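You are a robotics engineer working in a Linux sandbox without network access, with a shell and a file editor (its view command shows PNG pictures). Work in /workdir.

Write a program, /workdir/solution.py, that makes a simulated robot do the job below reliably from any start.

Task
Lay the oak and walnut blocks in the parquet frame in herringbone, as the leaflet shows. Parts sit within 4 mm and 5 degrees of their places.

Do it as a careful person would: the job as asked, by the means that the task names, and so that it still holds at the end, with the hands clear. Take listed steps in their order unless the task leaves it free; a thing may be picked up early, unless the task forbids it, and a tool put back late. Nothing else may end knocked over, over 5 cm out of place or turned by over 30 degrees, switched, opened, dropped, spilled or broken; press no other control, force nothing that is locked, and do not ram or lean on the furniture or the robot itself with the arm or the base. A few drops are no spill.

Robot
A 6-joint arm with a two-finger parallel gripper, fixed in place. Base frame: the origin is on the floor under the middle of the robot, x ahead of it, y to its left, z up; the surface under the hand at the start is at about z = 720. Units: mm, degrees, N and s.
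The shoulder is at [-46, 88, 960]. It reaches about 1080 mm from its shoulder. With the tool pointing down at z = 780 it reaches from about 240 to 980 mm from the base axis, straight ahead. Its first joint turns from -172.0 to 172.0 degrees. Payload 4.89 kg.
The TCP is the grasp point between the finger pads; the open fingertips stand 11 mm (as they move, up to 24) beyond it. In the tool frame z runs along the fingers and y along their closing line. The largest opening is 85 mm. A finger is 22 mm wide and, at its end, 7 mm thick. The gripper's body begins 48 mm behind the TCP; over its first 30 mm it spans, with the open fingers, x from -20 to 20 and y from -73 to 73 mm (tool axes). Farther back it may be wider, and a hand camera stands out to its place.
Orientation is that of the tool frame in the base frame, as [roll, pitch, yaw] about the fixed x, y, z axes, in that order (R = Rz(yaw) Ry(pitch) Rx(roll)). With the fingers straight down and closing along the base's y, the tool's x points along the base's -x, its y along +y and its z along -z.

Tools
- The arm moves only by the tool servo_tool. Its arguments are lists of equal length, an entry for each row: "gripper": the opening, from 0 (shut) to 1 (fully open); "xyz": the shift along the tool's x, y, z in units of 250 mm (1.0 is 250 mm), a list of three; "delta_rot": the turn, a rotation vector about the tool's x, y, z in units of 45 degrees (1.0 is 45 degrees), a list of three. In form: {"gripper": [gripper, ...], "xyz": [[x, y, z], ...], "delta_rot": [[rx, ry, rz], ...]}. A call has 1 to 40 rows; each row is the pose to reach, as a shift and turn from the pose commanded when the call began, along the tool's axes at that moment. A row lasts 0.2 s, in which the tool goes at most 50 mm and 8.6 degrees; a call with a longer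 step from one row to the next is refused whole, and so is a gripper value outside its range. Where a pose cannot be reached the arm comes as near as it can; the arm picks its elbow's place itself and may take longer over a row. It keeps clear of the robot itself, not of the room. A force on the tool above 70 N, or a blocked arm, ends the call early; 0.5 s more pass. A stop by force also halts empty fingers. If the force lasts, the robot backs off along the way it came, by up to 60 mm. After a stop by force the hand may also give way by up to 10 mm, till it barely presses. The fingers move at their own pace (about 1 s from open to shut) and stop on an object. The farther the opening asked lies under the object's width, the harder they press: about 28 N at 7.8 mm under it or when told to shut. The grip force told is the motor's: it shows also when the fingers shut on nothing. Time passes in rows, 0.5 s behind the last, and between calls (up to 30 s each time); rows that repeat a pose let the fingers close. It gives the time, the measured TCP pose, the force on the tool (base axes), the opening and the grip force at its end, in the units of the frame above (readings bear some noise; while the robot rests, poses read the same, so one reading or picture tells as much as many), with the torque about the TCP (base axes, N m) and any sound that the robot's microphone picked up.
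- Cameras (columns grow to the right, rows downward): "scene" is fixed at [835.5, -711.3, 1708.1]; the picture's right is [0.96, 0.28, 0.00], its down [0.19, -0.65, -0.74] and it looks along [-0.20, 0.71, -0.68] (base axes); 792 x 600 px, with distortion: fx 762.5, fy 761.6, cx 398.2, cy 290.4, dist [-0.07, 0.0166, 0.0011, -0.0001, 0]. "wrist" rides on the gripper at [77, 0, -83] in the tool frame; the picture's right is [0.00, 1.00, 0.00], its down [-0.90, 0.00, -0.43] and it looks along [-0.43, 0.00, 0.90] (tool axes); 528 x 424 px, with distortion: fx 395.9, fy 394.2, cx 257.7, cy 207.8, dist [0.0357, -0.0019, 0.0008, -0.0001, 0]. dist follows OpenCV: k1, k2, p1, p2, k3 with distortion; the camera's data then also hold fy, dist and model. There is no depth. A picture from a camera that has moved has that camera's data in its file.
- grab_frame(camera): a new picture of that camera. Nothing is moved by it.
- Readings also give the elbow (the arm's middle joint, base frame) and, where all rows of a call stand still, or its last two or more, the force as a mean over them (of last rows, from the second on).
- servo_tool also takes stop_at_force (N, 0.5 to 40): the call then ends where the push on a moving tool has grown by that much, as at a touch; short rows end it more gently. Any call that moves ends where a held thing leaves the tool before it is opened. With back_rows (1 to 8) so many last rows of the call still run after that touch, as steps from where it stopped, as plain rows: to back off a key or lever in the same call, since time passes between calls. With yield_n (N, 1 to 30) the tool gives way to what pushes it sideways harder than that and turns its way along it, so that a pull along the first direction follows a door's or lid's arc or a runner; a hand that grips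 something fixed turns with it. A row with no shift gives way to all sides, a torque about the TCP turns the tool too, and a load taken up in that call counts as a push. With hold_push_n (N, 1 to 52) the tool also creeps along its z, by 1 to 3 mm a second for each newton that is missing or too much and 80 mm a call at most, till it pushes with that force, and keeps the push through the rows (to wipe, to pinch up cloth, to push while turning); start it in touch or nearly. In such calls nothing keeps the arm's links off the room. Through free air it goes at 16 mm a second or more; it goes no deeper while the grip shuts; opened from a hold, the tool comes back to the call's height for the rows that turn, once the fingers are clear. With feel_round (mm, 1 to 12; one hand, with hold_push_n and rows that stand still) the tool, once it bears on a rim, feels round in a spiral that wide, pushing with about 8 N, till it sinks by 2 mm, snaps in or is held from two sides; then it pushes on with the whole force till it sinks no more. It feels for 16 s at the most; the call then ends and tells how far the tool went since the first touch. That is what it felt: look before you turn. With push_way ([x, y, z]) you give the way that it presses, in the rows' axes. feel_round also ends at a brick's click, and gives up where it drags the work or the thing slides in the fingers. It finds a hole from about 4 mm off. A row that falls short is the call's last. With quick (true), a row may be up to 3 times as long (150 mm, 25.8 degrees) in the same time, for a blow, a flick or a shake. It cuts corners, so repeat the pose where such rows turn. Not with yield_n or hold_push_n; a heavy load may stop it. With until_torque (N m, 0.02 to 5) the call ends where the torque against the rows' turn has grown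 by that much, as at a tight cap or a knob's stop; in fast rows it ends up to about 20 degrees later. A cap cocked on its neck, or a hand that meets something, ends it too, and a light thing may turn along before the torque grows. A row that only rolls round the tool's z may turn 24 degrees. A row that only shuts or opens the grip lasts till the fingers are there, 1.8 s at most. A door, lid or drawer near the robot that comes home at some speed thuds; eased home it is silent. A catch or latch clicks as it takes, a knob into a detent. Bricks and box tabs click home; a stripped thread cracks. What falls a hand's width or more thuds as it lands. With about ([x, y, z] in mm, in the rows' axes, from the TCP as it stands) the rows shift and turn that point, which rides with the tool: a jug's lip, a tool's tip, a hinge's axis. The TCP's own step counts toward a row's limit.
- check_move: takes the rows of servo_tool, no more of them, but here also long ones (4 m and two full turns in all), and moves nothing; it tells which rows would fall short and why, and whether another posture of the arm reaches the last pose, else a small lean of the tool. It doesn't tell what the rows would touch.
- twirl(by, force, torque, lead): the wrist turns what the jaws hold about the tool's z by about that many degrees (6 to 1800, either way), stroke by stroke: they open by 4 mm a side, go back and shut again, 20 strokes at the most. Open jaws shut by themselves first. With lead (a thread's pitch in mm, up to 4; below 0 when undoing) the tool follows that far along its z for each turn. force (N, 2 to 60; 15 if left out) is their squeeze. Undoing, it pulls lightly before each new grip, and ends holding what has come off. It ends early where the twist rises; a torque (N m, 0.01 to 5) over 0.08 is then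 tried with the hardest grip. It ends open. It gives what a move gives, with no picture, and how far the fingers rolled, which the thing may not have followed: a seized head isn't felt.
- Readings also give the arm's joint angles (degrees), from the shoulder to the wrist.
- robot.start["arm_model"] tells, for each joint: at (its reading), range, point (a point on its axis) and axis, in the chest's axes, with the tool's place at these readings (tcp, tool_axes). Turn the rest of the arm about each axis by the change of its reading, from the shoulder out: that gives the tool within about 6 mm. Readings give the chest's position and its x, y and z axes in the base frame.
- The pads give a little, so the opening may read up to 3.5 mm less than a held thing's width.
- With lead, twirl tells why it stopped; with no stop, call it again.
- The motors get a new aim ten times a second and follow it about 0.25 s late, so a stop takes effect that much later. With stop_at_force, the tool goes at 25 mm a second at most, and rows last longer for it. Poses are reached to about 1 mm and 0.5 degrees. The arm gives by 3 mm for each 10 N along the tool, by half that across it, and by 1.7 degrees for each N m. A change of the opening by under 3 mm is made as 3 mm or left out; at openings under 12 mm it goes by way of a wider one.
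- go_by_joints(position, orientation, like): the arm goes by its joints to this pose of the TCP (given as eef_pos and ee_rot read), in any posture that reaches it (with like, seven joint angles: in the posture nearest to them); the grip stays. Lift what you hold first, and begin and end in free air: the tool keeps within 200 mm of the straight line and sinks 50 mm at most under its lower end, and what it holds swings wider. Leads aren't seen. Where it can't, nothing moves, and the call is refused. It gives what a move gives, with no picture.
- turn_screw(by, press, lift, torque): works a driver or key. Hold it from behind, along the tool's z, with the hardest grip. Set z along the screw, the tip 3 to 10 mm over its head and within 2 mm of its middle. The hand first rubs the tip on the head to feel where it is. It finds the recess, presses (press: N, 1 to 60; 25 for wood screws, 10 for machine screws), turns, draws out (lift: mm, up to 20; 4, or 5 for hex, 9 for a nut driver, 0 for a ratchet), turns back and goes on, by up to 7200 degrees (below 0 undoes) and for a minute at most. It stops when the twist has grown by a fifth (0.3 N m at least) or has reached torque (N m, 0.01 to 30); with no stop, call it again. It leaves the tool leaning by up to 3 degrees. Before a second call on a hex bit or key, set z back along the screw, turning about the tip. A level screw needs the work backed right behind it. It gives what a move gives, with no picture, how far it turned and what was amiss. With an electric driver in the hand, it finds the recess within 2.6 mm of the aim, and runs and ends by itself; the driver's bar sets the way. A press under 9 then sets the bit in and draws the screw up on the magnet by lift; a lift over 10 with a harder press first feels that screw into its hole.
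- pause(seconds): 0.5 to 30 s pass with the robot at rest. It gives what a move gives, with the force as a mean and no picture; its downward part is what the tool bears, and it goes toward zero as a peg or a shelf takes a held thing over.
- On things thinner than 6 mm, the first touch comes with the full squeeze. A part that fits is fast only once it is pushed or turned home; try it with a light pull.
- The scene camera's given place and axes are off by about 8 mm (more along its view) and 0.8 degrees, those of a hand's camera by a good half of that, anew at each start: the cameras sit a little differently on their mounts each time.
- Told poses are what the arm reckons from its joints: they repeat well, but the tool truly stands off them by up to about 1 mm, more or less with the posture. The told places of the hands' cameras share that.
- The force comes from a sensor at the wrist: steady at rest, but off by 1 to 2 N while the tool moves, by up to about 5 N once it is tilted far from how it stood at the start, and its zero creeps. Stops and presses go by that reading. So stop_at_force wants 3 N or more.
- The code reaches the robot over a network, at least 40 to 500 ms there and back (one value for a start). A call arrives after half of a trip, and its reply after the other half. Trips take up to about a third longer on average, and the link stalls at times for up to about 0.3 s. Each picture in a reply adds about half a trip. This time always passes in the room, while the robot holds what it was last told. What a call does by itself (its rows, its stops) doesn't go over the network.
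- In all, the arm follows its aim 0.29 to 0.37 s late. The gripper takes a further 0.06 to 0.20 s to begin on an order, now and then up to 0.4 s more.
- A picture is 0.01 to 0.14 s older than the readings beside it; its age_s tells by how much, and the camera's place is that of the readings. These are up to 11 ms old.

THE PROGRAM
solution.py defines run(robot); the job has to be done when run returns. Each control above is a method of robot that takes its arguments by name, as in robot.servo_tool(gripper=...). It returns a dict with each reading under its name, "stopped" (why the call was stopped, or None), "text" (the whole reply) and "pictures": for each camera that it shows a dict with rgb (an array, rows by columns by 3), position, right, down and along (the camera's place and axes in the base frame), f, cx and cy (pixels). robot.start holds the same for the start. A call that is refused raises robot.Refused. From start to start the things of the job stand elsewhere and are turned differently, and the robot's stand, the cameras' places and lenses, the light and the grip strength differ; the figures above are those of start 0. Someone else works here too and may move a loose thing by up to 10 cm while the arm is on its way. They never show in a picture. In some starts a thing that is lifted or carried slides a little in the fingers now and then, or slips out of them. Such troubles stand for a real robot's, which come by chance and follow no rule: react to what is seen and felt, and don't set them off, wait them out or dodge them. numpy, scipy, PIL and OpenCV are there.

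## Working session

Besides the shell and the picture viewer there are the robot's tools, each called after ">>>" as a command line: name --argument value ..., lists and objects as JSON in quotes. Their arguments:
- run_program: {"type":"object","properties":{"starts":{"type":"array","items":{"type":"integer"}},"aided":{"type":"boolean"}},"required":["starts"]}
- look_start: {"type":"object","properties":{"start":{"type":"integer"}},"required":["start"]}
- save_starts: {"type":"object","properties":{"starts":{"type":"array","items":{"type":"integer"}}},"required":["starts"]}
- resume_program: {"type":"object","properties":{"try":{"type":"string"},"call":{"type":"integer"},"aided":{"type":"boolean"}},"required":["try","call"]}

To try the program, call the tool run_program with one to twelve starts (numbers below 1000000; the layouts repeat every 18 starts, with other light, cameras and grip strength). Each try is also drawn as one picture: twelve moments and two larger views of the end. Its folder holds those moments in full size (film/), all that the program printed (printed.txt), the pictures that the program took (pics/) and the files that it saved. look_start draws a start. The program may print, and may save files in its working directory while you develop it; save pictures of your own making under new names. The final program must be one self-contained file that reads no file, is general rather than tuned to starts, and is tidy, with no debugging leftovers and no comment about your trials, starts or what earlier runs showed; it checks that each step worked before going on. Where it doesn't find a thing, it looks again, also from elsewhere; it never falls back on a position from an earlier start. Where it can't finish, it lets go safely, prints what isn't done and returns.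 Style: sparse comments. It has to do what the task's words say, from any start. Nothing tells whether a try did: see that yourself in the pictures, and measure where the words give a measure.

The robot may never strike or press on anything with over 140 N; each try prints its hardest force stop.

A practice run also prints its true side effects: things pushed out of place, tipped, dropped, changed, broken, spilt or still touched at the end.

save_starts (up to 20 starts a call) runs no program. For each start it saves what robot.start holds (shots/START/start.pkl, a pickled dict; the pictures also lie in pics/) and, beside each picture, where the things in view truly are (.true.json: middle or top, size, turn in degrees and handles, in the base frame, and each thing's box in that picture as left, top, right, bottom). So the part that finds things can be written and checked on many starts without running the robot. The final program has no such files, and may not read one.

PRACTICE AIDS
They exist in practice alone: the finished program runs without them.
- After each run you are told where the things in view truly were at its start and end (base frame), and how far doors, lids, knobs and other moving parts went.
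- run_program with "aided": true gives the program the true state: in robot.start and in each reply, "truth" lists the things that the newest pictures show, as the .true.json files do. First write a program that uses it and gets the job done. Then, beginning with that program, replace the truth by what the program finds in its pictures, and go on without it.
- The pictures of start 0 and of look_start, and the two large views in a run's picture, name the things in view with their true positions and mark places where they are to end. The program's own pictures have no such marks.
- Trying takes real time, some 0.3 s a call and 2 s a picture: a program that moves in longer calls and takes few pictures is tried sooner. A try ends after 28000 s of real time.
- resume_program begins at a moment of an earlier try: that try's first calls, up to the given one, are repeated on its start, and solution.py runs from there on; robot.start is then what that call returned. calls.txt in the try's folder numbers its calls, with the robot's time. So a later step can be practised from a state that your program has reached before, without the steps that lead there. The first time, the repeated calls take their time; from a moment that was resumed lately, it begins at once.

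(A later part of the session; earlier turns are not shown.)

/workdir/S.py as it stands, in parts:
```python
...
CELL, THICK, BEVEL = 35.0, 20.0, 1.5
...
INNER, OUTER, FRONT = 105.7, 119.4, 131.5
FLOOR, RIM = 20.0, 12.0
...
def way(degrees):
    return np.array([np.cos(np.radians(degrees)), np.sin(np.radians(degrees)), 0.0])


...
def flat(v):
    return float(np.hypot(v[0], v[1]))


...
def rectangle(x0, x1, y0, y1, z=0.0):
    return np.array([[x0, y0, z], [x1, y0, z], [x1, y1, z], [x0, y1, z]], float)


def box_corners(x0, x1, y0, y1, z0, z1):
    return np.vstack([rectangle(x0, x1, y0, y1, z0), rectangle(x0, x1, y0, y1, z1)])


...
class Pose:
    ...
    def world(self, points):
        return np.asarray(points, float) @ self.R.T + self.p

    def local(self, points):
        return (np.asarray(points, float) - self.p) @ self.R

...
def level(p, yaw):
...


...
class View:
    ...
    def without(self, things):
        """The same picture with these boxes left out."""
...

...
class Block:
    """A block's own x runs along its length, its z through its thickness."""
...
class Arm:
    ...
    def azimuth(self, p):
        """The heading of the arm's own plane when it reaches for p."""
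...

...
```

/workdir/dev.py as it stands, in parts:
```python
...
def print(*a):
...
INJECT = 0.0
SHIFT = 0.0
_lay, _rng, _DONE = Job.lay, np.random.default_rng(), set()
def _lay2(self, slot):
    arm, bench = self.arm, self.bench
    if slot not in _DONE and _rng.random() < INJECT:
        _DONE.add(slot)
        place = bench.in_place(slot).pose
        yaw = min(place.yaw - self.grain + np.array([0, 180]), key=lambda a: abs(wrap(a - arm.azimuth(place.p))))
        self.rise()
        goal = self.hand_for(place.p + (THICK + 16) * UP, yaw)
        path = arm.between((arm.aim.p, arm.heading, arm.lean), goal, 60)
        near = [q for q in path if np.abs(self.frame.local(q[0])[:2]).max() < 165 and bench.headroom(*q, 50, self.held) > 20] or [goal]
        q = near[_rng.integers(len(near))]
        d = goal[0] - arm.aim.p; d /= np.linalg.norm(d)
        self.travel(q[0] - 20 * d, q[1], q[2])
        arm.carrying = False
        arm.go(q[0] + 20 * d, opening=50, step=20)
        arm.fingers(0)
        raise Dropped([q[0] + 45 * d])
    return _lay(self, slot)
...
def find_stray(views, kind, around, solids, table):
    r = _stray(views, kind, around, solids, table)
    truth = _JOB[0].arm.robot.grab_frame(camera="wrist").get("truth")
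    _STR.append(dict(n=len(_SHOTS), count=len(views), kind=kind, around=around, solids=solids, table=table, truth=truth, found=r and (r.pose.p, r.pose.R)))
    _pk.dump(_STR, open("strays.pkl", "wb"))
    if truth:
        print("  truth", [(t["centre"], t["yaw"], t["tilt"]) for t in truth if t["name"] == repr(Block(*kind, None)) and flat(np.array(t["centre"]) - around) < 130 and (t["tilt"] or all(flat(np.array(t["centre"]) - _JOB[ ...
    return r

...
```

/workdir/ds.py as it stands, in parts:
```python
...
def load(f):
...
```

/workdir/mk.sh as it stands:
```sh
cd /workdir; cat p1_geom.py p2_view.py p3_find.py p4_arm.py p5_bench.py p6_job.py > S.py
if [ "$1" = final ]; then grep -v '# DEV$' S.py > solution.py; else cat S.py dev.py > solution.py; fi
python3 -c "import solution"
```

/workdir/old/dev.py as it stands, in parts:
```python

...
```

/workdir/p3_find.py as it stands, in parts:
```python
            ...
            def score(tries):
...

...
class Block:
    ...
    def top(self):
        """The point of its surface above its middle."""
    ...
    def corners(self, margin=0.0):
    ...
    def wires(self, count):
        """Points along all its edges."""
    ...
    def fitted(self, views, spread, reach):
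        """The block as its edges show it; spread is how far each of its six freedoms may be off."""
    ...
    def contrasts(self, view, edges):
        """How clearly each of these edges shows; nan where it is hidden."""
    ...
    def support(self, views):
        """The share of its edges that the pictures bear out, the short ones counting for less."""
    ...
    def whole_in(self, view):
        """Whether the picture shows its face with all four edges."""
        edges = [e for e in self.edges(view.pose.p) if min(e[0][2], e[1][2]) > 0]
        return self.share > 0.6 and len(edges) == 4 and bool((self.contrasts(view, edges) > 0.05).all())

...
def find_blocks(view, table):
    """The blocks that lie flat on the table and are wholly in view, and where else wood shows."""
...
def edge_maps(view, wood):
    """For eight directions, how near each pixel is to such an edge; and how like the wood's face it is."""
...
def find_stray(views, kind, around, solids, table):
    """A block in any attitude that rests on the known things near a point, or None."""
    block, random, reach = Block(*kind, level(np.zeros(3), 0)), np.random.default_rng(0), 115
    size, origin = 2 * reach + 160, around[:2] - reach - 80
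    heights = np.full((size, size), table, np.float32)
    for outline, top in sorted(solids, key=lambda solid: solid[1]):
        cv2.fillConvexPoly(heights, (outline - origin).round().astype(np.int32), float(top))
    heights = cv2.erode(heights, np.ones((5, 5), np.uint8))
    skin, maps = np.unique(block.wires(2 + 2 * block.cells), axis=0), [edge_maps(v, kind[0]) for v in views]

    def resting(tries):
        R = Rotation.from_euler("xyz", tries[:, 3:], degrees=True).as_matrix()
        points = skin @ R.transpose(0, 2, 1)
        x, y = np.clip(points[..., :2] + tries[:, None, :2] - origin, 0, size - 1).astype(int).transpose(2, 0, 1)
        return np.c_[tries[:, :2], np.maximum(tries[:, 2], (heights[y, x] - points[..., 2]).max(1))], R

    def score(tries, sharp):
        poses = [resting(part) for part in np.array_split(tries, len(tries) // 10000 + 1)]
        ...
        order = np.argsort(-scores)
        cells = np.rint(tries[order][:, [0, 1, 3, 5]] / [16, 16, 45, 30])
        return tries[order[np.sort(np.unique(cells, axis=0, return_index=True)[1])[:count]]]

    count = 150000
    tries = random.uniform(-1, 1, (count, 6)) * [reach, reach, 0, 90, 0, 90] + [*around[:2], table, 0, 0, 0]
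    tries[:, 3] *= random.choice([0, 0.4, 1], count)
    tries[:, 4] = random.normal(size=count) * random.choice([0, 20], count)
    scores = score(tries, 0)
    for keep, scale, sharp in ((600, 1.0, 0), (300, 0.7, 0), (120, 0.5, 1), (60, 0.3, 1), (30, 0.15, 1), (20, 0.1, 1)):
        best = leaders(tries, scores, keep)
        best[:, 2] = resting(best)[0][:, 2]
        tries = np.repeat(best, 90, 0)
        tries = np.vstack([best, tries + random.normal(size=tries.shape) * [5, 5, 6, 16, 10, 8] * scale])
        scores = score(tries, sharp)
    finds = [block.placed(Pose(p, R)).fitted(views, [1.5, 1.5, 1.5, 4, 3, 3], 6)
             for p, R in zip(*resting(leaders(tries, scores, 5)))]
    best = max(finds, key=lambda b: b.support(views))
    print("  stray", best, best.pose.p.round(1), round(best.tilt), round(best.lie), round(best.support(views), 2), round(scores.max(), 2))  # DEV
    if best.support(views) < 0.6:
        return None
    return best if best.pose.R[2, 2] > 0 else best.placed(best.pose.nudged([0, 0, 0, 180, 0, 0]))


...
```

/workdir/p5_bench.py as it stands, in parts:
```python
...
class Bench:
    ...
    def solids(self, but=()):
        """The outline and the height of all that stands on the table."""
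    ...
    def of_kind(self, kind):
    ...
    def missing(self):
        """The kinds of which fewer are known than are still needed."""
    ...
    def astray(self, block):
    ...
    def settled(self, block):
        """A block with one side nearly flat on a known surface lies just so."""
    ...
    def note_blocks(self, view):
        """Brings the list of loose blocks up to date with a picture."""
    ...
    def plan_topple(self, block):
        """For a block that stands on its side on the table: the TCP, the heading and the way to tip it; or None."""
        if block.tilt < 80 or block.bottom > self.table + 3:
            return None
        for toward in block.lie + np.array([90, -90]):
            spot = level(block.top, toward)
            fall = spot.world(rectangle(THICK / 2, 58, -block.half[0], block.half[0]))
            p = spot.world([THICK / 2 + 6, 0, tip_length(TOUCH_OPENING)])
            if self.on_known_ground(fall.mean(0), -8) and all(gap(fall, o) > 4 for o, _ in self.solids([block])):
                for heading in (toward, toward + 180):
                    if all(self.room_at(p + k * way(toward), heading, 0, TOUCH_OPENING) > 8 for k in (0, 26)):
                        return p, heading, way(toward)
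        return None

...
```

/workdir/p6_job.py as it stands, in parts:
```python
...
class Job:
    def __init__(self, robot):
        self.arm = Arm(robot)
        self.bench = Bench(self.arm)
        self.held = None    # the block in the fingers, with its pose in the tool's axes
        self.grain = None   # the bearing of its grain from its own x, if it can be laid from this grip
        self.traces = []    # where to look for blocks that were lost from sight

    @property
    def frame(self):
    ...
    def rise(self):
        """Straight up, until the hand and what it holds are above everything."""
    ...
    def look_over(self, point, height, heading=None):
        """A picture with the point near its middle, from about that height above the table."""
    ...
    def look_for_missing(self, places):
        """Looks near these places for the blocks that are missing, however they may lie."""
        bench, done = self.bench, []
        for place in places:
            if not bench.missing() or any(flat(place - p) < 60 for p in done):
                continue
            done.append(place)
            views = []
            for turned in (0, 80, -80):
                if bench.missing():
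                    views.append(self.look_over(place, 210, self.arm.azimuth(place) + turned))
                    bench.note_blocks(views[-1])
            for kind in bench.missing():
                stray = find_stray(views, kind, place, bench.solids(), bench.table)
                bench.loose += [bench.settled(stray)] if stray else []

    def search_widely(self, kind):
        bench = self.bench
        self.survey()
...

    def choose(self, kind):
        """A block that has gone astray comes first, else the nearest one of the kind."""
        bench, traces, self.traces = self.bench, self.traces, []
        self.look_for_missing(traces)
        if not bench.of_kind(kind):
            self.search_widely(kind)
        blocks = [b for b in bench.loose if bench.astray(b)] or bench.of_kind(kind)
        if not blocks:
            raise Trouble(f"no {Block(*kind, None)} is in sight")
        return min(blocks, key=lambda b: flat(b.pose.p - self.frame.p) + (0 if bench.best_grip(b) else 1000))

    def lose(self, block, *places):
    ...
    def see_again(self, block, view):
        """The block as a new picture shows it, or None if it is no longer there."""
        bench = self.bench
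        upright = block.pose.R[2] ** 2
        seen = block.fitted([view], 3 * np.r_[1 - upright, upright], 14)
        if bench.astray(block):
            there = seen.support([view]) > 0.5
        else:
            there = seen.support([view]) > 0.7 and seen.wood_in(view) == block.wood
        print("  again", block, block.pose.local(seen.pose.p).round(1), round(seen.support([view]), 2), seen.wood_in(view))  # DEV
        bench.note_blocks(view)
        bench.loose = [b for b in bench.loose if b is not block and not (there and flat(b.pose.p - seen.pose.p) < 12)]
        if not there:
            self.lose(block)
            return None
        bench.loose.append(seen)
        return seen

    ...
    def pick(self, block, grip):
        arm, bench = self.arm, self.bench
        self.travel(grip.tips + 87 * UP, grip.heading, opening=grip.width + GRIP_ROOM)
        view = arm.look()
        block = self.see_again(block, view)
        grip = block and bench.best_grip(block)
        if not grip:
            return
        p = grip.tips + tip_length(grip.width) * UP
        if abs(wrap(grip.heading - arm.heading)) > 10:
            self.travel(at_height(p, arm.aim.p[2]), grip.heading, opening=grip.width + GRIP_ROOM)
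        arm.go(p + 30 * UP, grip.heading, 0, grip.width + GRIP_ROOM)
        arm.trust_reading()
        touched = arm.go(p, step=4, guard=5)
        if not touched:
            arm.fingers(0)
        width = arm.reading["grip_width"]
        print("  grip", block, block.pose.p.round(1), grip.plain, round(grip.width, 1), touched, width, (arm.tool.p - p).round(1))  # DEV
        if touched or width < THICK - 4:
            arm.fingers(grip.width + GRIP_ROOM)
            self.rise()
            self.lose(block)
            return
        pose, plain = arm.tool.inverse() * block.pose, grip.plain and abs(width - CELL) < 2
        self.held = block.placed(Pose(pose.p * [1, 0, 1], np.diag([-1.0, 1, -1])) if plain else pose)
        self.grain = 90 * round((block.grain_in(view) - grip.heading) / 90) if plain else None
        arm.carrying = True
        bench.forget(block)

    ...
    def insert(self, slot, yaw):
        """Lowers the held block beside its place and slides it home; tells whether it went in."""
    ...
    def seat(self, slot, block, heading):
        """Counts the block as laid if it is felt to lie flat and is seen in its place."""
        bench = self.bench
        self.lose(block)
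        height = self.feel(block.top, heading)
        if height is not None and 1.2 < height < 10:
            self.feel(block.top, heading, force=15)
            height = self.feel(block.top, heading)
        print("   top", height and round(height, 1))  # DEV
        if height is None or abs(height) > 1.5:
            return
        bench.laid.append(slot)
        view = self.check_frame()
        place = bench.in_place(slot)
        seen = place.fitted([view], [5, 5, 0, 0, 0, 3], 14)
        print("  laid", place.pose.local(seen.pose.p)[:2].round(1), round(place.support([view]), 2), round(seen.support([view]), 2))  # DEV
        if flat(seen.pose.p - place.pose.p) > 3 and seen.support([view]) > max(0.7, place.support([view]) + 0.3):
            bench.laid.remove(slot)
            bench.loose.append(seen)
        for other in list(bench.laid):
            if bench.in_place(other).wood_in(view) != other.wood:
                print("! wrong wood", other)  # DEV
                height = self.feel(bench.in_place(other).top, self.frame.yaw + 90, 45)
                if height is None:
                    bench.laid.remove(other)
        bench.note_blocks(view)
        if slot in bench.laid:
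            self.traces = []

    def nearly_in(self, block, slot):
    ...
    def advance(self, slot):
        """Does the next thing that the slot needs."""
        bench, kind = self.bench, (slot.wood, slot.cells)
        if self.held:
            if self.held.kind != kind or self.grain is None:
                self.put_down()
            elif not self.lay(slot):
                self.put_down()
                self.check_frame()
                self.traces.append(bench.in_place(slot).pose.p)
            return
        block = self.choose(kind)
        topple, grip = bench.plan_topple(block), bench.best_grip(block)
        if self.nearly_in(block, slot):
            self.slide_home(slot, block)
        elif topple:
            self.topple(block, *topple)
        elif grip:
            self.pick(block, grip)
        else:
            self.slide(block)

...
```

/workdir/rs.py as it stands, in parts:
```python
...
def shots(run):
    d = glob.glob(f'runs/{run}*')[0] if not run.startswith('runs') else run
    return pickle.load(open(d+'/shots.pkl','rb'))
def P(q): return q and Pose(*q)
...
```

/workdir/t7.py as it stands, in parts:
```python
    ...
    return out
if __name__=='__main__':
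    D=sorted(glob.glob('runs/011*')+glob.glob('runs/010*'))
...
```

```bash
cd /workdir && cat > ed.py <<'E'
def sub(f,a,b):
    s=open(f).read(); assert s.count(a)==1,(f,a,s.count(a)); open(f,'w').write(s.replace(a,b))
E
python3 - <<'E'
from ed import sub
sub('p3_find.py','''        return self.share > 0.6 and len(edges) == 4 and bool((self.contrasts(view, edges) > 0.05).all())''',
'''        return (self.share > 0.6 and len(edges) == 4 and bool((self.contrasts(view, edges) > 0.05).all())
                and self.support([view]) > 0.92)''')
sub('p3_find.py','''    """A block in any attitude that rests on the known things near a point, or None."""''',
'''    """The likeliest block, in any attitude, that rests on the known things near a point."""''')
sub('p3_find.py','''    skin, maps = np.unique(block.wires(2 + 2 * block.cells), axis=0), [edge_maps(v, kind[0]) for v in views]
''','''    core = np.array([[x, 0, z] for x in np.linspace(-0.6, 0.6, block.cells + 1) for z in (-1, 1)]) * block.half
    skin = np.vstack([np.unique(block.wires(2 + 2 * block.cells), axis=0), core])
    maps = [edge_maps(v, kind[0]) for v in views]
''')
sub('p3_find.py','''    scores = score(tries, 0)
    for keep''','''    tries[:count // 6, 3:5] = 90, 0
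    tries[:count // 40, 3:5] = 0, 90
    scores = score(tries, 0)
    for keep''')
sub('p3_find.py','''    if best.support(views) < 0.6:
        return None
    return best if''','''    best.share = best.support(views)
    return best if''')
sub('p6_job.py','''        bench, done = self.bench, []
        for place in places:
            if not bench.missing() or any(flat(place - p) < 60 for p in done):
                continue
            done.append(place)
            views = []
            for turned in (0, 80, -80):
                if bench.missing():
                    views.append(self.look_over(place, 210, self.arm.azimuth(place) + turned))
                    bench.note_blocks(views[-1])
            for kind in bench.missing():
                stray = find_stray(views, kind, place, bench.solids(), bench.table)
                bench.loose += [bench.settled(stray)] if stray else []
''','''        bench, done = self.bench, []
        for place in places:
            if not bench.missing() or any(flat(place - p) < 60 for p in done):
                continue
            done.append(place)
            views = [self.look_over(place, 210, self.arm.azimuth(place) + turned) for turned in (0, 80, -80)]
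            for view in views:
                bench.note_blocks(view)
            # From one side alone, a block that stands on its edge can pass for a flat one.
            bench.loose = [b for b in bench.loose if flat(b.pose.p - place) > 100 or bench.astray(b)
                           or b.fitted(views, [2, 2, 0, 0, 0, 2], 6).support(views) > 0.9]
            for kind in bench.missing() * 2:
                if kind in bench.missing():
                    stray = bench.settled(find_stray(views, kind, place, bench.solids(), bench.table))
                    (bench.loose if stray.share > 0.85 else self.doubts).append(stray)
''')
sub('p6_job.py','''    def choose(self, kind):
        """A block that has gone astray comes first, else the nearest one of the kind."""
        bench, traces, self.traces = self.bench, self.traces, []
        self.look_for_missing(traces)
        if not bench.of_kind(kind):
            self.search_widely(kind)
        blocks = [b for b in bench.loose if bench.astray(b)] or bench.of_kind(kind)
        if not blocks:
''','''    def choose(self, slot):
        """A block that has gone astray comes first, else the nearest one that suits the slot."""
        bench, kind = self.bench, (slot.wood, slot.cells)
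        traces, self.traces, self.doubts = self.traces, [], []
        self.look_for_missing(traces)
        for block in bench.loose + self.doubts:
            if block.share > 0.6 and self.nearly_in(block, slot):
                return block
        if not bench.of_kind(kind):
            self.search_widely(kind)
        if not bench.of_kind(kind):
            doubts = [b for b in self.doubts if b.kind == kind and b.share > 0.6]
            bench.loose += sorted(doubts, key=lambda b: -b.share)[:1]
        blocks = [b for b in bench.loose if bench.astray(b)] or bench.of_kind(kind)
        if not blocks:
''')
sub('p6_job.py','''        block = self.choose(kind)''','''        block = self.choose(slot)''')
sub('p6_job.py','''        self.traces = []    # where to look for blocks that were lost from sight
''','''        self.traces = []    # where to look for blocks that were lost from sight
        self.doubts = []    # finds that the pictures bear out only in part
''')
sub('p6_job.py','''seen.support([view]) > 0.5
        else:
            there = seen.support([view]) > 0.7 and''','''seen.support([view]) > 0.6
        else:
            there = seen.support([view]) > 0.8 and''')
sub('p5_bench.py','''        for toward in block.lie + np.array([90, -90]):
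            spot = level(block.top, toward)
            fall = spot.world(rectangle(THICK / 2, 58, -block.half[0], block.half[0]))''','''        half = np.ptp(block.corners() @ way(block.lie)) / 2
        for toward in block.lie + np.array([90, -90]):
            spot = level(block.top, toward)
            fall = spot.world(rectangle(THICK / 2, block.top[2] - self.table + 23, -half, half))''')
E
bash mk.sh; cat > t8.py <<'E'
from rs import *
import sys,time
for run in sys.argv[1:]:
    S_=shots(run); st=pickle.load(open(glob.glob(f'runs/{run}')[0]+'/strays.pkl','rb'))
    for s in st:
        views=[view(x) for x in S_[s['n']-s['count']:s['n']]]
        fr=P(S_[s['n']-1]['frame'])
        fl=[b for v in views for b in find_blocks(v.without([fr.world(box_corners(-OUTER, OUTER, -FRONT, OUTER, -FLOOR, RIM))]),s['table'])[0] if flat(b.pose.p-s['around'])<100]
        print(' flats',[(repr(b)[:9],b.pose.p[:2].round().tolist(),round(b.fitted(views,[2,2,0,0,0,2],6).support(views),2)) for b in fl])
        sol=[x for x in s['solids'] if not (abs(x[1]-740)<1.5 and len(x[0])<6 and np.linalg.norm(x[0].mean(0)-[733,322])<15 and s['n']>75)]
        t=time.time(); r=find_stray(views,s['kind'],s['around'],sol,s['table'])
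        print('   was',s['found'] and s['found'][0].round(),'truth',[(t['centre'],t['tilt']) for t in s['truth'] or [] if t['name']==repr(r) and flat(np.array(t['centre'])-s['around'])<130], round(time.time()-t,1))
E
python3 t8.py 011_start15 2>&1 | cut -c1-260
python3 - <<'E'
import sys; sys.path.insert(0,'/workdir')
import os; os.chdir('/workdir')
from rs import *
S_=shots('010_start10')
for i in (161,165,169,179,187):
    for idx in ([i-1,i,i+1],):
        views=[view(S_[k]) for k in idx]
        print(idx,[(b.pose.p.round().tolist(),round(b.fitted(views,[2,2,0,0,0,2],6).support(views),2)) for v in views for b in find_blocks(v,720)[0] if flat(b.pose.p-[455,608,0])<30])
E
```

```text
 flats [('long oak ', [706.0, 591.0], 1.0), ('long oak ', [706.0, 591.0], 1.0), ('long oak ', [705.0, 592.0], 1.0)]
  stray square walnut block [665.2 515.2 750.1] 3 44 0.96 1.16
   was [777. 452. 730.] truth [([665.0, 516.0, 750.0], 0), ([776.0, 453.0, 730.0], 0)] 3.7
 flats [('square wa', [733.0, 323.0], 0.99), ('square wa', [733.0, 323.0], 0.99), ('square wa', [732.0, 323.0], 0.99)]
  stray square walnut block [732.4 322.8 747.8] 8 -75 0.64 0.77
   was [733. 323. 729.] truth [([732.0, 324.0, 730.0], 0)] 3.7
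 flats [('square wa', [732.0, 323.0], 0.99), ('square wa', [732.0, 323.0], 0.99), ('square wa', [732.0, 323.0], 0.99)]
  stray square walnut block [732.1 323.  749. ] 4 16 0.64 0.76
   was [732. 323. 730.] truth [([732.0, 324.0, 730.0], 0)] 3.7
 flats [('square wa', [732.0, 323.0], 0.99), ('square wa', [732.0, 323.0], 0.99), ('square wa', [732.0, 323.0], 0.99)]
  stray square walnut block [732.  322.6 748.3] 4 15 0.64 0.76
   was [732. 323. 730.] truth [([732.0, 324.0, 730.0], 0)] 3.6
 flats [('square wa', [732.0, 323.0], 0.99), ('square wa', [732.0, 323.0], 0.99), ('square wa', [733.0, 323.0], 0.99)]
  stray square walnut block [732.5 322.8 748.2] 3 106 0.64 0.76
   was [733. 323. 730.] truth [([732.0, 324.0, 730.0], 0)] 3.8
 flats []
  stray square walnut block [733.5 313.9 737.2] 88 14 0.99 1.14
   was [733. 319. 741.] truth [([734.0, 315.0, 737.0], 90)] 3.9
 flats []
  stray square walnut block [730.9 322.4 737.2] 88 16 0.99 1.15
   was [731. 319. 739.] truth [([731.0, 323.0, 737.0], 90)] 3.7
 flats []
  stray square walnut block [733.9 323.7 737.2] 89 15 0.99 1.16
   was [733. 328. 740.] truth [([734.0, 325.0, 737.0], 90)] 3.6
 flats []
  stray square walnut block [732.1 323.  737.2] 89 15 0.99 1.15
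   was [731. 327. 740.] truth [([732.0, 324.0, 737.0], 90)] 3.8
 flats []
  stray square walnut block [732.8 323.6 737.3] 89 15 0.99 1.14
   was [732. 327. 740.] truth [([733.0, 325.0, 737.0], 90)] 3.7
 flats []
  stray square walnut block [732.7 323.1 737.2] 89 15 0.99 1.14
   was [731. 327. 740.] truth [([733.0, 324.0, 737.0], 90)] 3.6
 flats []
  stray square walnut block [735.  323.4 737.2] 88 15 0.99 1.14
   was [735. 320. 739.] truth [([735.0, 324.0, 737.0], 90)] 3.5
[160, 161, 162] [([457.0, 606.0, 730.0], 0.59)]
[164, 165, 166] [([457.0, 606.0, 730.0], 0.59)]
[168, 169, 170] [([457.0, 606.0, 730.0], 0.6)]
[178, 179, 180] [([458.0, 605.0, 730.0], 0.59)]
[186, 187, 188] [([457.0, 606.0, 730.0], 0.59)]
```

```bash
cd /workdir && cat > t9.py <<'E'
from rs import *
import sys,time,io,contextlib
from multiprocessing import Pool
def job(run):
    cv2.setNumThreads(1); out=[]
    S_=shots(run); st=pickle.load(open(glob.glob(f'runs/{run}')[0]+'/strays.pkl','rb'))
    seen=set()
    for s in st:
        n=len(S_[s['n']-1]['laid'])
        if n in seen or not s['found']: continue
        seen.add(n)
        views=[view(x) for x in S_[s['n']-s['count']:s['n']]]
        b=Block(*s['kind'],Pose(*s['found']))
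        views=[v.without([b.corners(1)]) for v in views]
        with contextlib.redirect_stdout(io.StringIO()):
            r=find_stray(views,s['kind'],s['around'],s['solids'],s['table'])
        fr=P(S_[s['n']-1]['frame'])
        out.append((run,n,repr(r),fr.local(r.pose.p).round().tolist(),round(r.tilt),round(r.share,2),round(flat(r.pose.p-b.pose.p))))
    return out
if __name__=='__main__':
    for o in Pool(2).map(job,['010_start9','010_start10']):
        for x in o: print(*x)
E
OMP_NUM_THREADS=1 python3 t9.py
```

```text
010_start9 0 short oak block [-72.0, 86.0, 18.0] 27 0.44 100
010_start9 2 long walnut block [19.0, 9.0, 9.0] 9 0.98 7
010_start9 3 long walnut block [-48.0, 9.0, 34.0] 4 0.64 181
010_start9 4 long walnut block [-54.0, 12.0, 28.0] 11 0.59 71
010_start9 5 short walnut block [-80.0, 10.0, 40.0] 85 0.54 167
010_start9 6 square walnut block [11.0, 88.0, 47.0] 68 0.45 93
010_start9 7 square oak block [86.0, 85.0, 15.0] 21 0.61 71
010_start9 8 short oak block [-69.0, 78.0, 40.0] 88 0.51 70
010_start9 10 long oak block [78.0, -53.0, 10.0] 11 0.6 156
010_start9 11 long oak block [-68.0, -88.0, 15.0] 1 0.5 91
010_start9 12 long oak block [34.0, -88.0, 13.0] 21 0.5 108
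010_start9 13 square walnut block [14.0, 47.0, 35.0] 18 0.45 145
010_start9 14 short walnut block [-52.0, -1.0, 30.0] 3 0.49 146
010_start10 0 short oak block [-181.0, 162.0, 8.0] 16 0.63 139
010_start10 1 square oak block [-95.0, 88.0, 30.0] 17 0.52 57
010_start10 2 long walnut block [-55.0, 38.0, 32.0] 63 0.95 14
010_start10 3 long walnut block [-45.0, 13.0, 28.0] 25 0.76 228
010_start10 4 long walnut block [-17.0, 43.0, 26.0] 6 0.67 118
010_start10 5 short walnut block [-81.0, 2.0, 37.0] 80 0.55 154
010_start10 7 square oak block [-61.0, 85.0, 43.0] 61 0.49 56
010_start10 8 short oak block [-70.0, 80.0, 28.0] 9 0.71 99
010_start10 9 long oak block [-67.0, -87.0, 13.0] 4 0.53 112
010_start10 10 long oak block [-53.0, -82.0, 22.0] 60 0.59 194
010_start10 11 long oak block [85.0, -53.0, 11.0] 1 0.62 120
010_start10 12 long oak block [7.0, -89.0, 8.0] 9 0.51 86
010_start10 13 square walnut block [-19.0, 17.0, 29.0] 4 0.51 114
```

```bash
cd /workdir && python3 - <<'E'
from ed import sub
sub('p6_job.py','''                    (bench.loose if stray.share > 0.85 else self.doubts).append(stray)
''','''                    if all(np.linalg.norm(stray.pose.p - p) > 12 for p in self.blanks):
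                        (bench.loose if stray.share > 0.85 else self.doubts).append(stray)
''')
sub('p6_job.py','''        self.doubts = []    # finds that the pictures bear out only in part
''','''        self.doubts = []    # finds that the pictures bear out only in part
        self.blanks = []    # where a block seemed to be but the fingers found none
''')
sub('p6_job.py','''        if not blocks:
            raise''','''        if not blocks:
            self.blanks = []
            raise''')
sub('p6_job.py','''            self.rise()
            self.lose(block)
            return
        pose, plain''','''            self.rise()
            self.lose(block)
            self.blanks += [] if touched else [block.pose.p]
            return
        pose, plain''')
sub('p6_job.py','''        arm.carrying = True
''','''        arm.carrying, self.blanks = True, []
''')
sub('p6_job.py','''        if height is None or abs(height) > 1.5:
            return
''','''        if height is None:
            self.blanks.append(block.pose.p)
        if height is None or abs(height) > 1.5:
            return
''')
sub('dev.py','''found=r and (r.pose.p, r.pose.R)))''','''found=r and (r.pose.p, r.pose.R), share=r.share))''')
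E
sed -i 's/^SHIFT = 0.0/SHIFT = 1.0/' dev.py; bash mk.sh
```

```text
(no output)
```

>>> run_program --starts '[15,13,14,16]' --aided true

```text
start 15: the program ran to its end; ended at 1064 s after 565 calls; force stops 0; side effects: none; picture: runs/012_start15/film.png
truly, at the start (base frame, mm): short oak block middle [221.0, 794.0, 730.0], turned -160.0 degrees; square oak block middle [513.0, 678.0, 730.0], turned 6.0 degrees; long walnut block middle [624.0, 278.0, 730.0], turned -54.0 degrees; long walnut block middle [692.0, 386.0, 730.0], turned -144.0 degrees; long walnut block middle [762.0, 134.0, 730.0], turned -143.0 degrees; short walnut block middle [870.0, 358.0, 730.0], turned -53.0 degrees; square walnut block middle [510.0, 302.0, 730.0], turned 148.0 degrees; square oak block middle [447.0, 736.0, 730.0], turned 106.0 degrees; short oak block middle [358.0, 570.0, 730.0], turned -166.0 degrees; long oak block middle [242.0, 603.0, 730.0], turned -39.0 degrees; long oak block middle [421.0, 643.0, 730.0], turned -32.0 degrees; long oak block middle [367.0, 852.0, 730.0], turned 143.0 degrees; long oak block middle [705.0, 592.0, 730.0], turned 120.0 degrees; square walnut block middle [776.0, 453.0, 730.0], turned -95.0 degrees; short walnut block middle [764.0, 262.0, 730.0], turned -6.0 degrees; long walnut block middle [925.0, 492.0, 730.0], turned 31.0 degrees
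truly, at the end (base frame, mm): square oak block middle [540.0, 594.0, 750.0], turned -45.0 degrees; long walnut block middle [589.0, 544.0, 750.0], turned 45.0 degrees; long walnut block middle [540.0, 545.0, 750.0], turned -135.0 degrees; long walnut block middle [491.0, 545.0, 750.0], turned -135.0 degrees; short walnut block middle [870.0, 358.0, 730.0], turned -53.0 degrees; square walnut block middle [663.0, 520.0, 750.0], turned 46.0 degrees; square oak block middle [741.0, 316.0, 730.0], turned 105.0 degrees; short oak block middle [577.0, 606.0, 750.0], turned 135.0 degrees; long oak block middle [242.0, 603.0, 730.0], turned -39.0 degrees; long oak block middle [421.0, 643.0, 730.0], turned -32.0 degrees; long oak block middle [705.0, 592.0, 730.0], turned 120.0 degrees; square walnut block middle [776.0, 453.0, 730.0], turned -95.0 degrees; short walnut block middle [626.0, 532.0, 750.0], turned 45.0 degrees; long walnut block middle [925.0, 492.0, 730.0], turned 31.0 degrees; parquet frame middle [560.0, 490.0, 736.0], turned -45.0 degrees
Not done, as a block would not go in. Still to lay:
  square oak block at column 6, row 1
  short oak block at column 5, row 2
  long oak block at column 4, row 3
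  long oak block at column 3, row 4
  long oak block at column 2, row 5
  long oak block at column 1, row 6
  square walnut block at column 4, row 6
  short walnut block at column 5, row 5
  long walnut block at column 6, row 4
time 1063.7 creep [10.6  0.4] 0.08
worst xy, z, yaw, tilt [207.6  20.   29.7   0. ]

start 13: the program ran to its end; ended at 985 s after 539 calls; force stops 0; side effects: none; picture: runs/012_start13/film.png
truly, at the start (base frame, mm): short oak block middle [399.0, 603.0, 730.0], turned 60.0 degrees; square oak block middle [301.0, 568.0, 730.0], turned 62.0 degrees; long walnut block middle [653.0, 141.0, 730.0], turned 162.0 degrees; long walnut block middle [586.0, 79.0, 730.0], turned -55.0 degrees; long walnut block middle [428.0, 177.0, 730.0], turned 128.0 degrees; short walnut block middle [864.0, 217.0, 730.0], turned -19.0 degrees; square walnut block middle [675.0, 23.0, 730.0], turned 118.0 degrees; square oak block middle [513.0, 702.0, 730.0], turned -128.0 degrees; short oak block middle [231.0, 519.0, 730.0], turned 65.0 degrees; long oak block middle [280.0, 376.0, 730.0], turned -32.0 degrees; long oak block middle [377.0, 439.0, 730.0], turned -41.0 degrees; long oak block middle [409.0, 487.0, 730.0], turned -45.0 degrees; long oak block middle [502.0, 572.0, 730.0], turned -87.0 degrees; square walnut block middle [782.0, 35.0, 730.0], turned 146.0 degrees; short walnut block middle [831.0, 140.0, 730.0], turned -62.0 degrees; long walnut block middle [736.0, 201.0, 730.0], turned -84.0 degrees
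truly, at the end (base frame, mm): short oak block middle [541.0, 429.0, 750.0], turned -45.0 degrees; square oak block middle [502.0, 416.0, 750.0], turned -45.0 degrees; long walnut block middle [554.0, 357.0, 750.0], turned -129.0 degrees; long walnut block middle [586.0, 79.0, 730.0], turned -55.0 degrees; long walnut block middle [357.0, 613.0, 730.0], turned -172.0 degrees; short walnut block middle [864.0, 217.0, 730.0], turned -19.0 degrees; square walnut block middle [675.0, 23.0, 730.0], turned 118.0 degrees; square oak block middle [513.0, 702.0, 730.0], turned -128.0 degrees; short oak block middle [231.0, 519.0, 730.0], turned 65.0 degrees; long oak block middle [280.0, 376.0, 730.0], turned -32.0 degrees; long oak block middle [377.0, 439.0, 730.0], turned -41.0 degrees; long oak block middle [409.0, 487.0, 730.0], turned -45.0 degrees; long oak block middle [502.0, 572.0, 730.0], turned -87.0 degrees; square walnut block middle [782.0, 35.0, 730.0], turned 146.0 degrees; short walnut block middle [831.0, 140.0, 730.0], turned -62.0 degrees; long walnut block middle [698.0, 190.0, 730.0], turned 50.0 degrees
Not done, as a block would not go in. Still to lay:
  long walnut block at column 3, row 1
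  long walnut block at column 1, row 3
  short walnut block at column 4, row 1
  square walnut block at column 5, row 1
  square oak block at column 6, row 1
  short oak block at column 5, row 2
  long oak block at column 4, row 3
  long oak block at column 3, row 4
  long oak block at column 2, row 5
  long oak block at column 1, row 6
  square walnut block at column 4, row 6
  short walnut block at column 5, row 5
  long walnut block at column 6, row 4
time 984.2 creep [-0.7 -0.1] 0.28
worst xy, z, yaw, tilt [328.   20.   72.9   0. ]

start 14: the program ran to its end; ended at 1502 s after 873 calls; force stops 0; side effects: none; picture: runs/012_start14/film.png
truly, at the start (base frame, mm): short oak block middle [253.0, 597.0, 730.0], turned -15.0 degrees; square oak block middle [300.0, 450.0, 730.0], turned 0.0 degrees; long walnut block middle [641.0, 151.0, 730.0], turned -56.0 degrees; long walnut block middle [823.0, 101.0, 730.0], turned -153.0 degrees; long walnut block middle [761.0, 208.0, 730.0], turned -12.0 degrees; short walnut block middle [720.0, 63.0, 730.0], turned 130.0 degrees; square walnut block middle [1027.0, 270.0, 730.0], turned 174.0 degrees; square oak block middle [542.0, 732.0, 730.0], turned 71.0 degrees; short oak block middle [394.0, 789.0, 730.0], turned -3.0 degrees; long oak block middle [382.0, 468.0, 730.0], turned -50.0 degrees; long oak block middle [456.0, 554.0, 730.0], turned -28.0 degrees; long oak block middle [349.0, 637.0, 730.0], turned -46.0 degrees; long oak block middle [493.0, 629.0, 730.0], turned -62.0 degrees; square walnut block middle [809.0, 290.0, 730.0], turned 173.0 degrees; short walnut block middle [902.0, 202.0, 730.0], turned 170.0 degrees; long walnut block middle [958.0, 381.0, 730.0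], turned 34.0 degrees
truly, at the end (base frame, mm): short oak block middle [612.0, 501.0, 750.0], turned -45.0 degrees; square oak block middle [575.0, 488.0, 750.0], turned -45.0 degrees; long walnut block middle [575.0, 439.0, 750.0], turned 45.0 degrees; long walnut block middle [516.0, 429.0, 750.0], turned -135.0 degrees; long walnut block middle [618.0, 433.0, 750.0], turned 45.0 degrees; short walnut block middle [661.0, 427.0, 750.0], turned -135.0 degrees; square walnut block middle [1027.0, 270.0, 730.0], turned 174.0 degrees; square oak block middle [722.0, 390.0, 750.0], turned 135.0 degrees; short oak block middle [686.0, 377.0, 750.0], turned 135.0 degrees; long oak block middle [600.0, 357.0, 758.0], turned 139.0 degrees; long oak block middle [649.0, 365.0, 750.0], turned -45.0 degrees; long oak block middle [349.0, 637.0, 730.0], turned -46.0 degrees; long oak block middle [493.0, 629.0, 730.0], turned -62.0 degrees; square walnut block middle [698.0, 414.0, 750.0], turned -135.0 degrees; short walnut block middle [902.0, 202.0, 730.0], turned 170.0 degrees; long walnut block middle [958.0, 381.0, 730.0], turned 34.0 degrees
Not done, as a block would not go in. Still to lay:
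  long oak block at column 3, row 4
  long oak block at column 2, row 5
  long oak block at column 1, row 6
  square walnut block at column 4, row 6
  short walnut block at column 5, row 5
  long walnut block at column 6, row 4
time 1502.3 creep [-0.1  0.8] -0.14
worst xy, z, yaw, tilt [178.    8.    4.2 180. ]

start 16: the program ran to its end; ended at 1175 s after 635 calls; force stops 0; side effects: none; picture: runs/012_start16/film.png
truly, at the start (base frame, mm): short oak block middle [318.0, 454.0, 730.0], turned 21.0 degrees; square oak block middle [424.0, 323.0, 730.0], turned -49.0 degrees; long walnut block middle [628.0, 213.0, 730.0], turned -119.0 degrees; long walnut block middle [858.0, 309.0, 730.0], turned 45.0 degrees; long walnut block middle [734.0, 271.0, 730.0], turned -50.0 degrees; short walnut block middle [700.0, 154.0, 730.0], turned 37.0 degrees; square walnut block middle [730.0, 95.0, 730.0], turned -143.0 degrees; square oak block middle [326.0, 689.0, 730.0], turned -176.0 degrees; short oak block middle [240.0, 716.0, 730.0], turned 1.0 degrees; long oak block middle [477.0, 670.0, 730.0], turned -15.0 degrees; long oak block middle [375.0, 514.0, 730.0], turned -45.0 degrees; long oak block middle [403.0, 589.0, 730.0], turned -63.0 degrees; long oak block middle [452.0, 838.0, 730.0], turned 29.0 degrees; square walnut block middle [978.0, 260.0, 730.0], turned -97.0 degrees; short walnut block middle [845.0, 144.0, 730.0], turned 30.0 degrees; long walnut block middle [835.0, 432.0, 730.0], turned -114.0 degrees
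truly, at the end (base frame, mm): short oak block middle [577.0, 536.0, 750.0], turned 135.0 degrees; square oak block middle [540.0, 523.0, 750.0], turned -45.0 degrees; long walnut block middle [540.0, 474.0, 750.0], turned -135.0 degrees; long walnut block middle [590.0, 325.0, 750.0], turned 45.0 degrees; long walnut block middle [589.0, 474.0, 750.0], turned 45.0 degrees; short walnut block middle [626.0, 462.0, 750.0], turned 45.0 degrees; square walnut block middle [663.0, 449.0, 750.0], turned -135.0 degrees; square oak block middle [688.0, 425.0, 750.0], turned 135.0 degrees; short oak block middle [651.0, 413.0, 750.0], turned 135.0 degrees; long oak block middle [515.0, 400.0, 750.0], turned -45.0 degrees; long oak block middle [614.0, 400.0, 750.0], turned 135.0 degrees; long oak block middle [564.0, 400.0, 750.0], turned 135.0 degrees; long oak block middle [466.0, 400.0, 750.0], turned -45.0 degrees; square walnut block middle [515.0, 351.0, 750.0], turned -135.0 degrees; short walnut block middle [552.0, 338.0, 750.0], turned 45.0 degrees; long walnut block middle [491.0, 474.0, 750.0], turned -135.0 degrees
All 16 blocks are laid.
time 1174.4 creep [-0.4  0.5] -0.11
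worst xy, z, yaw, tilt [1.2 0.  0.1 0. ]
```

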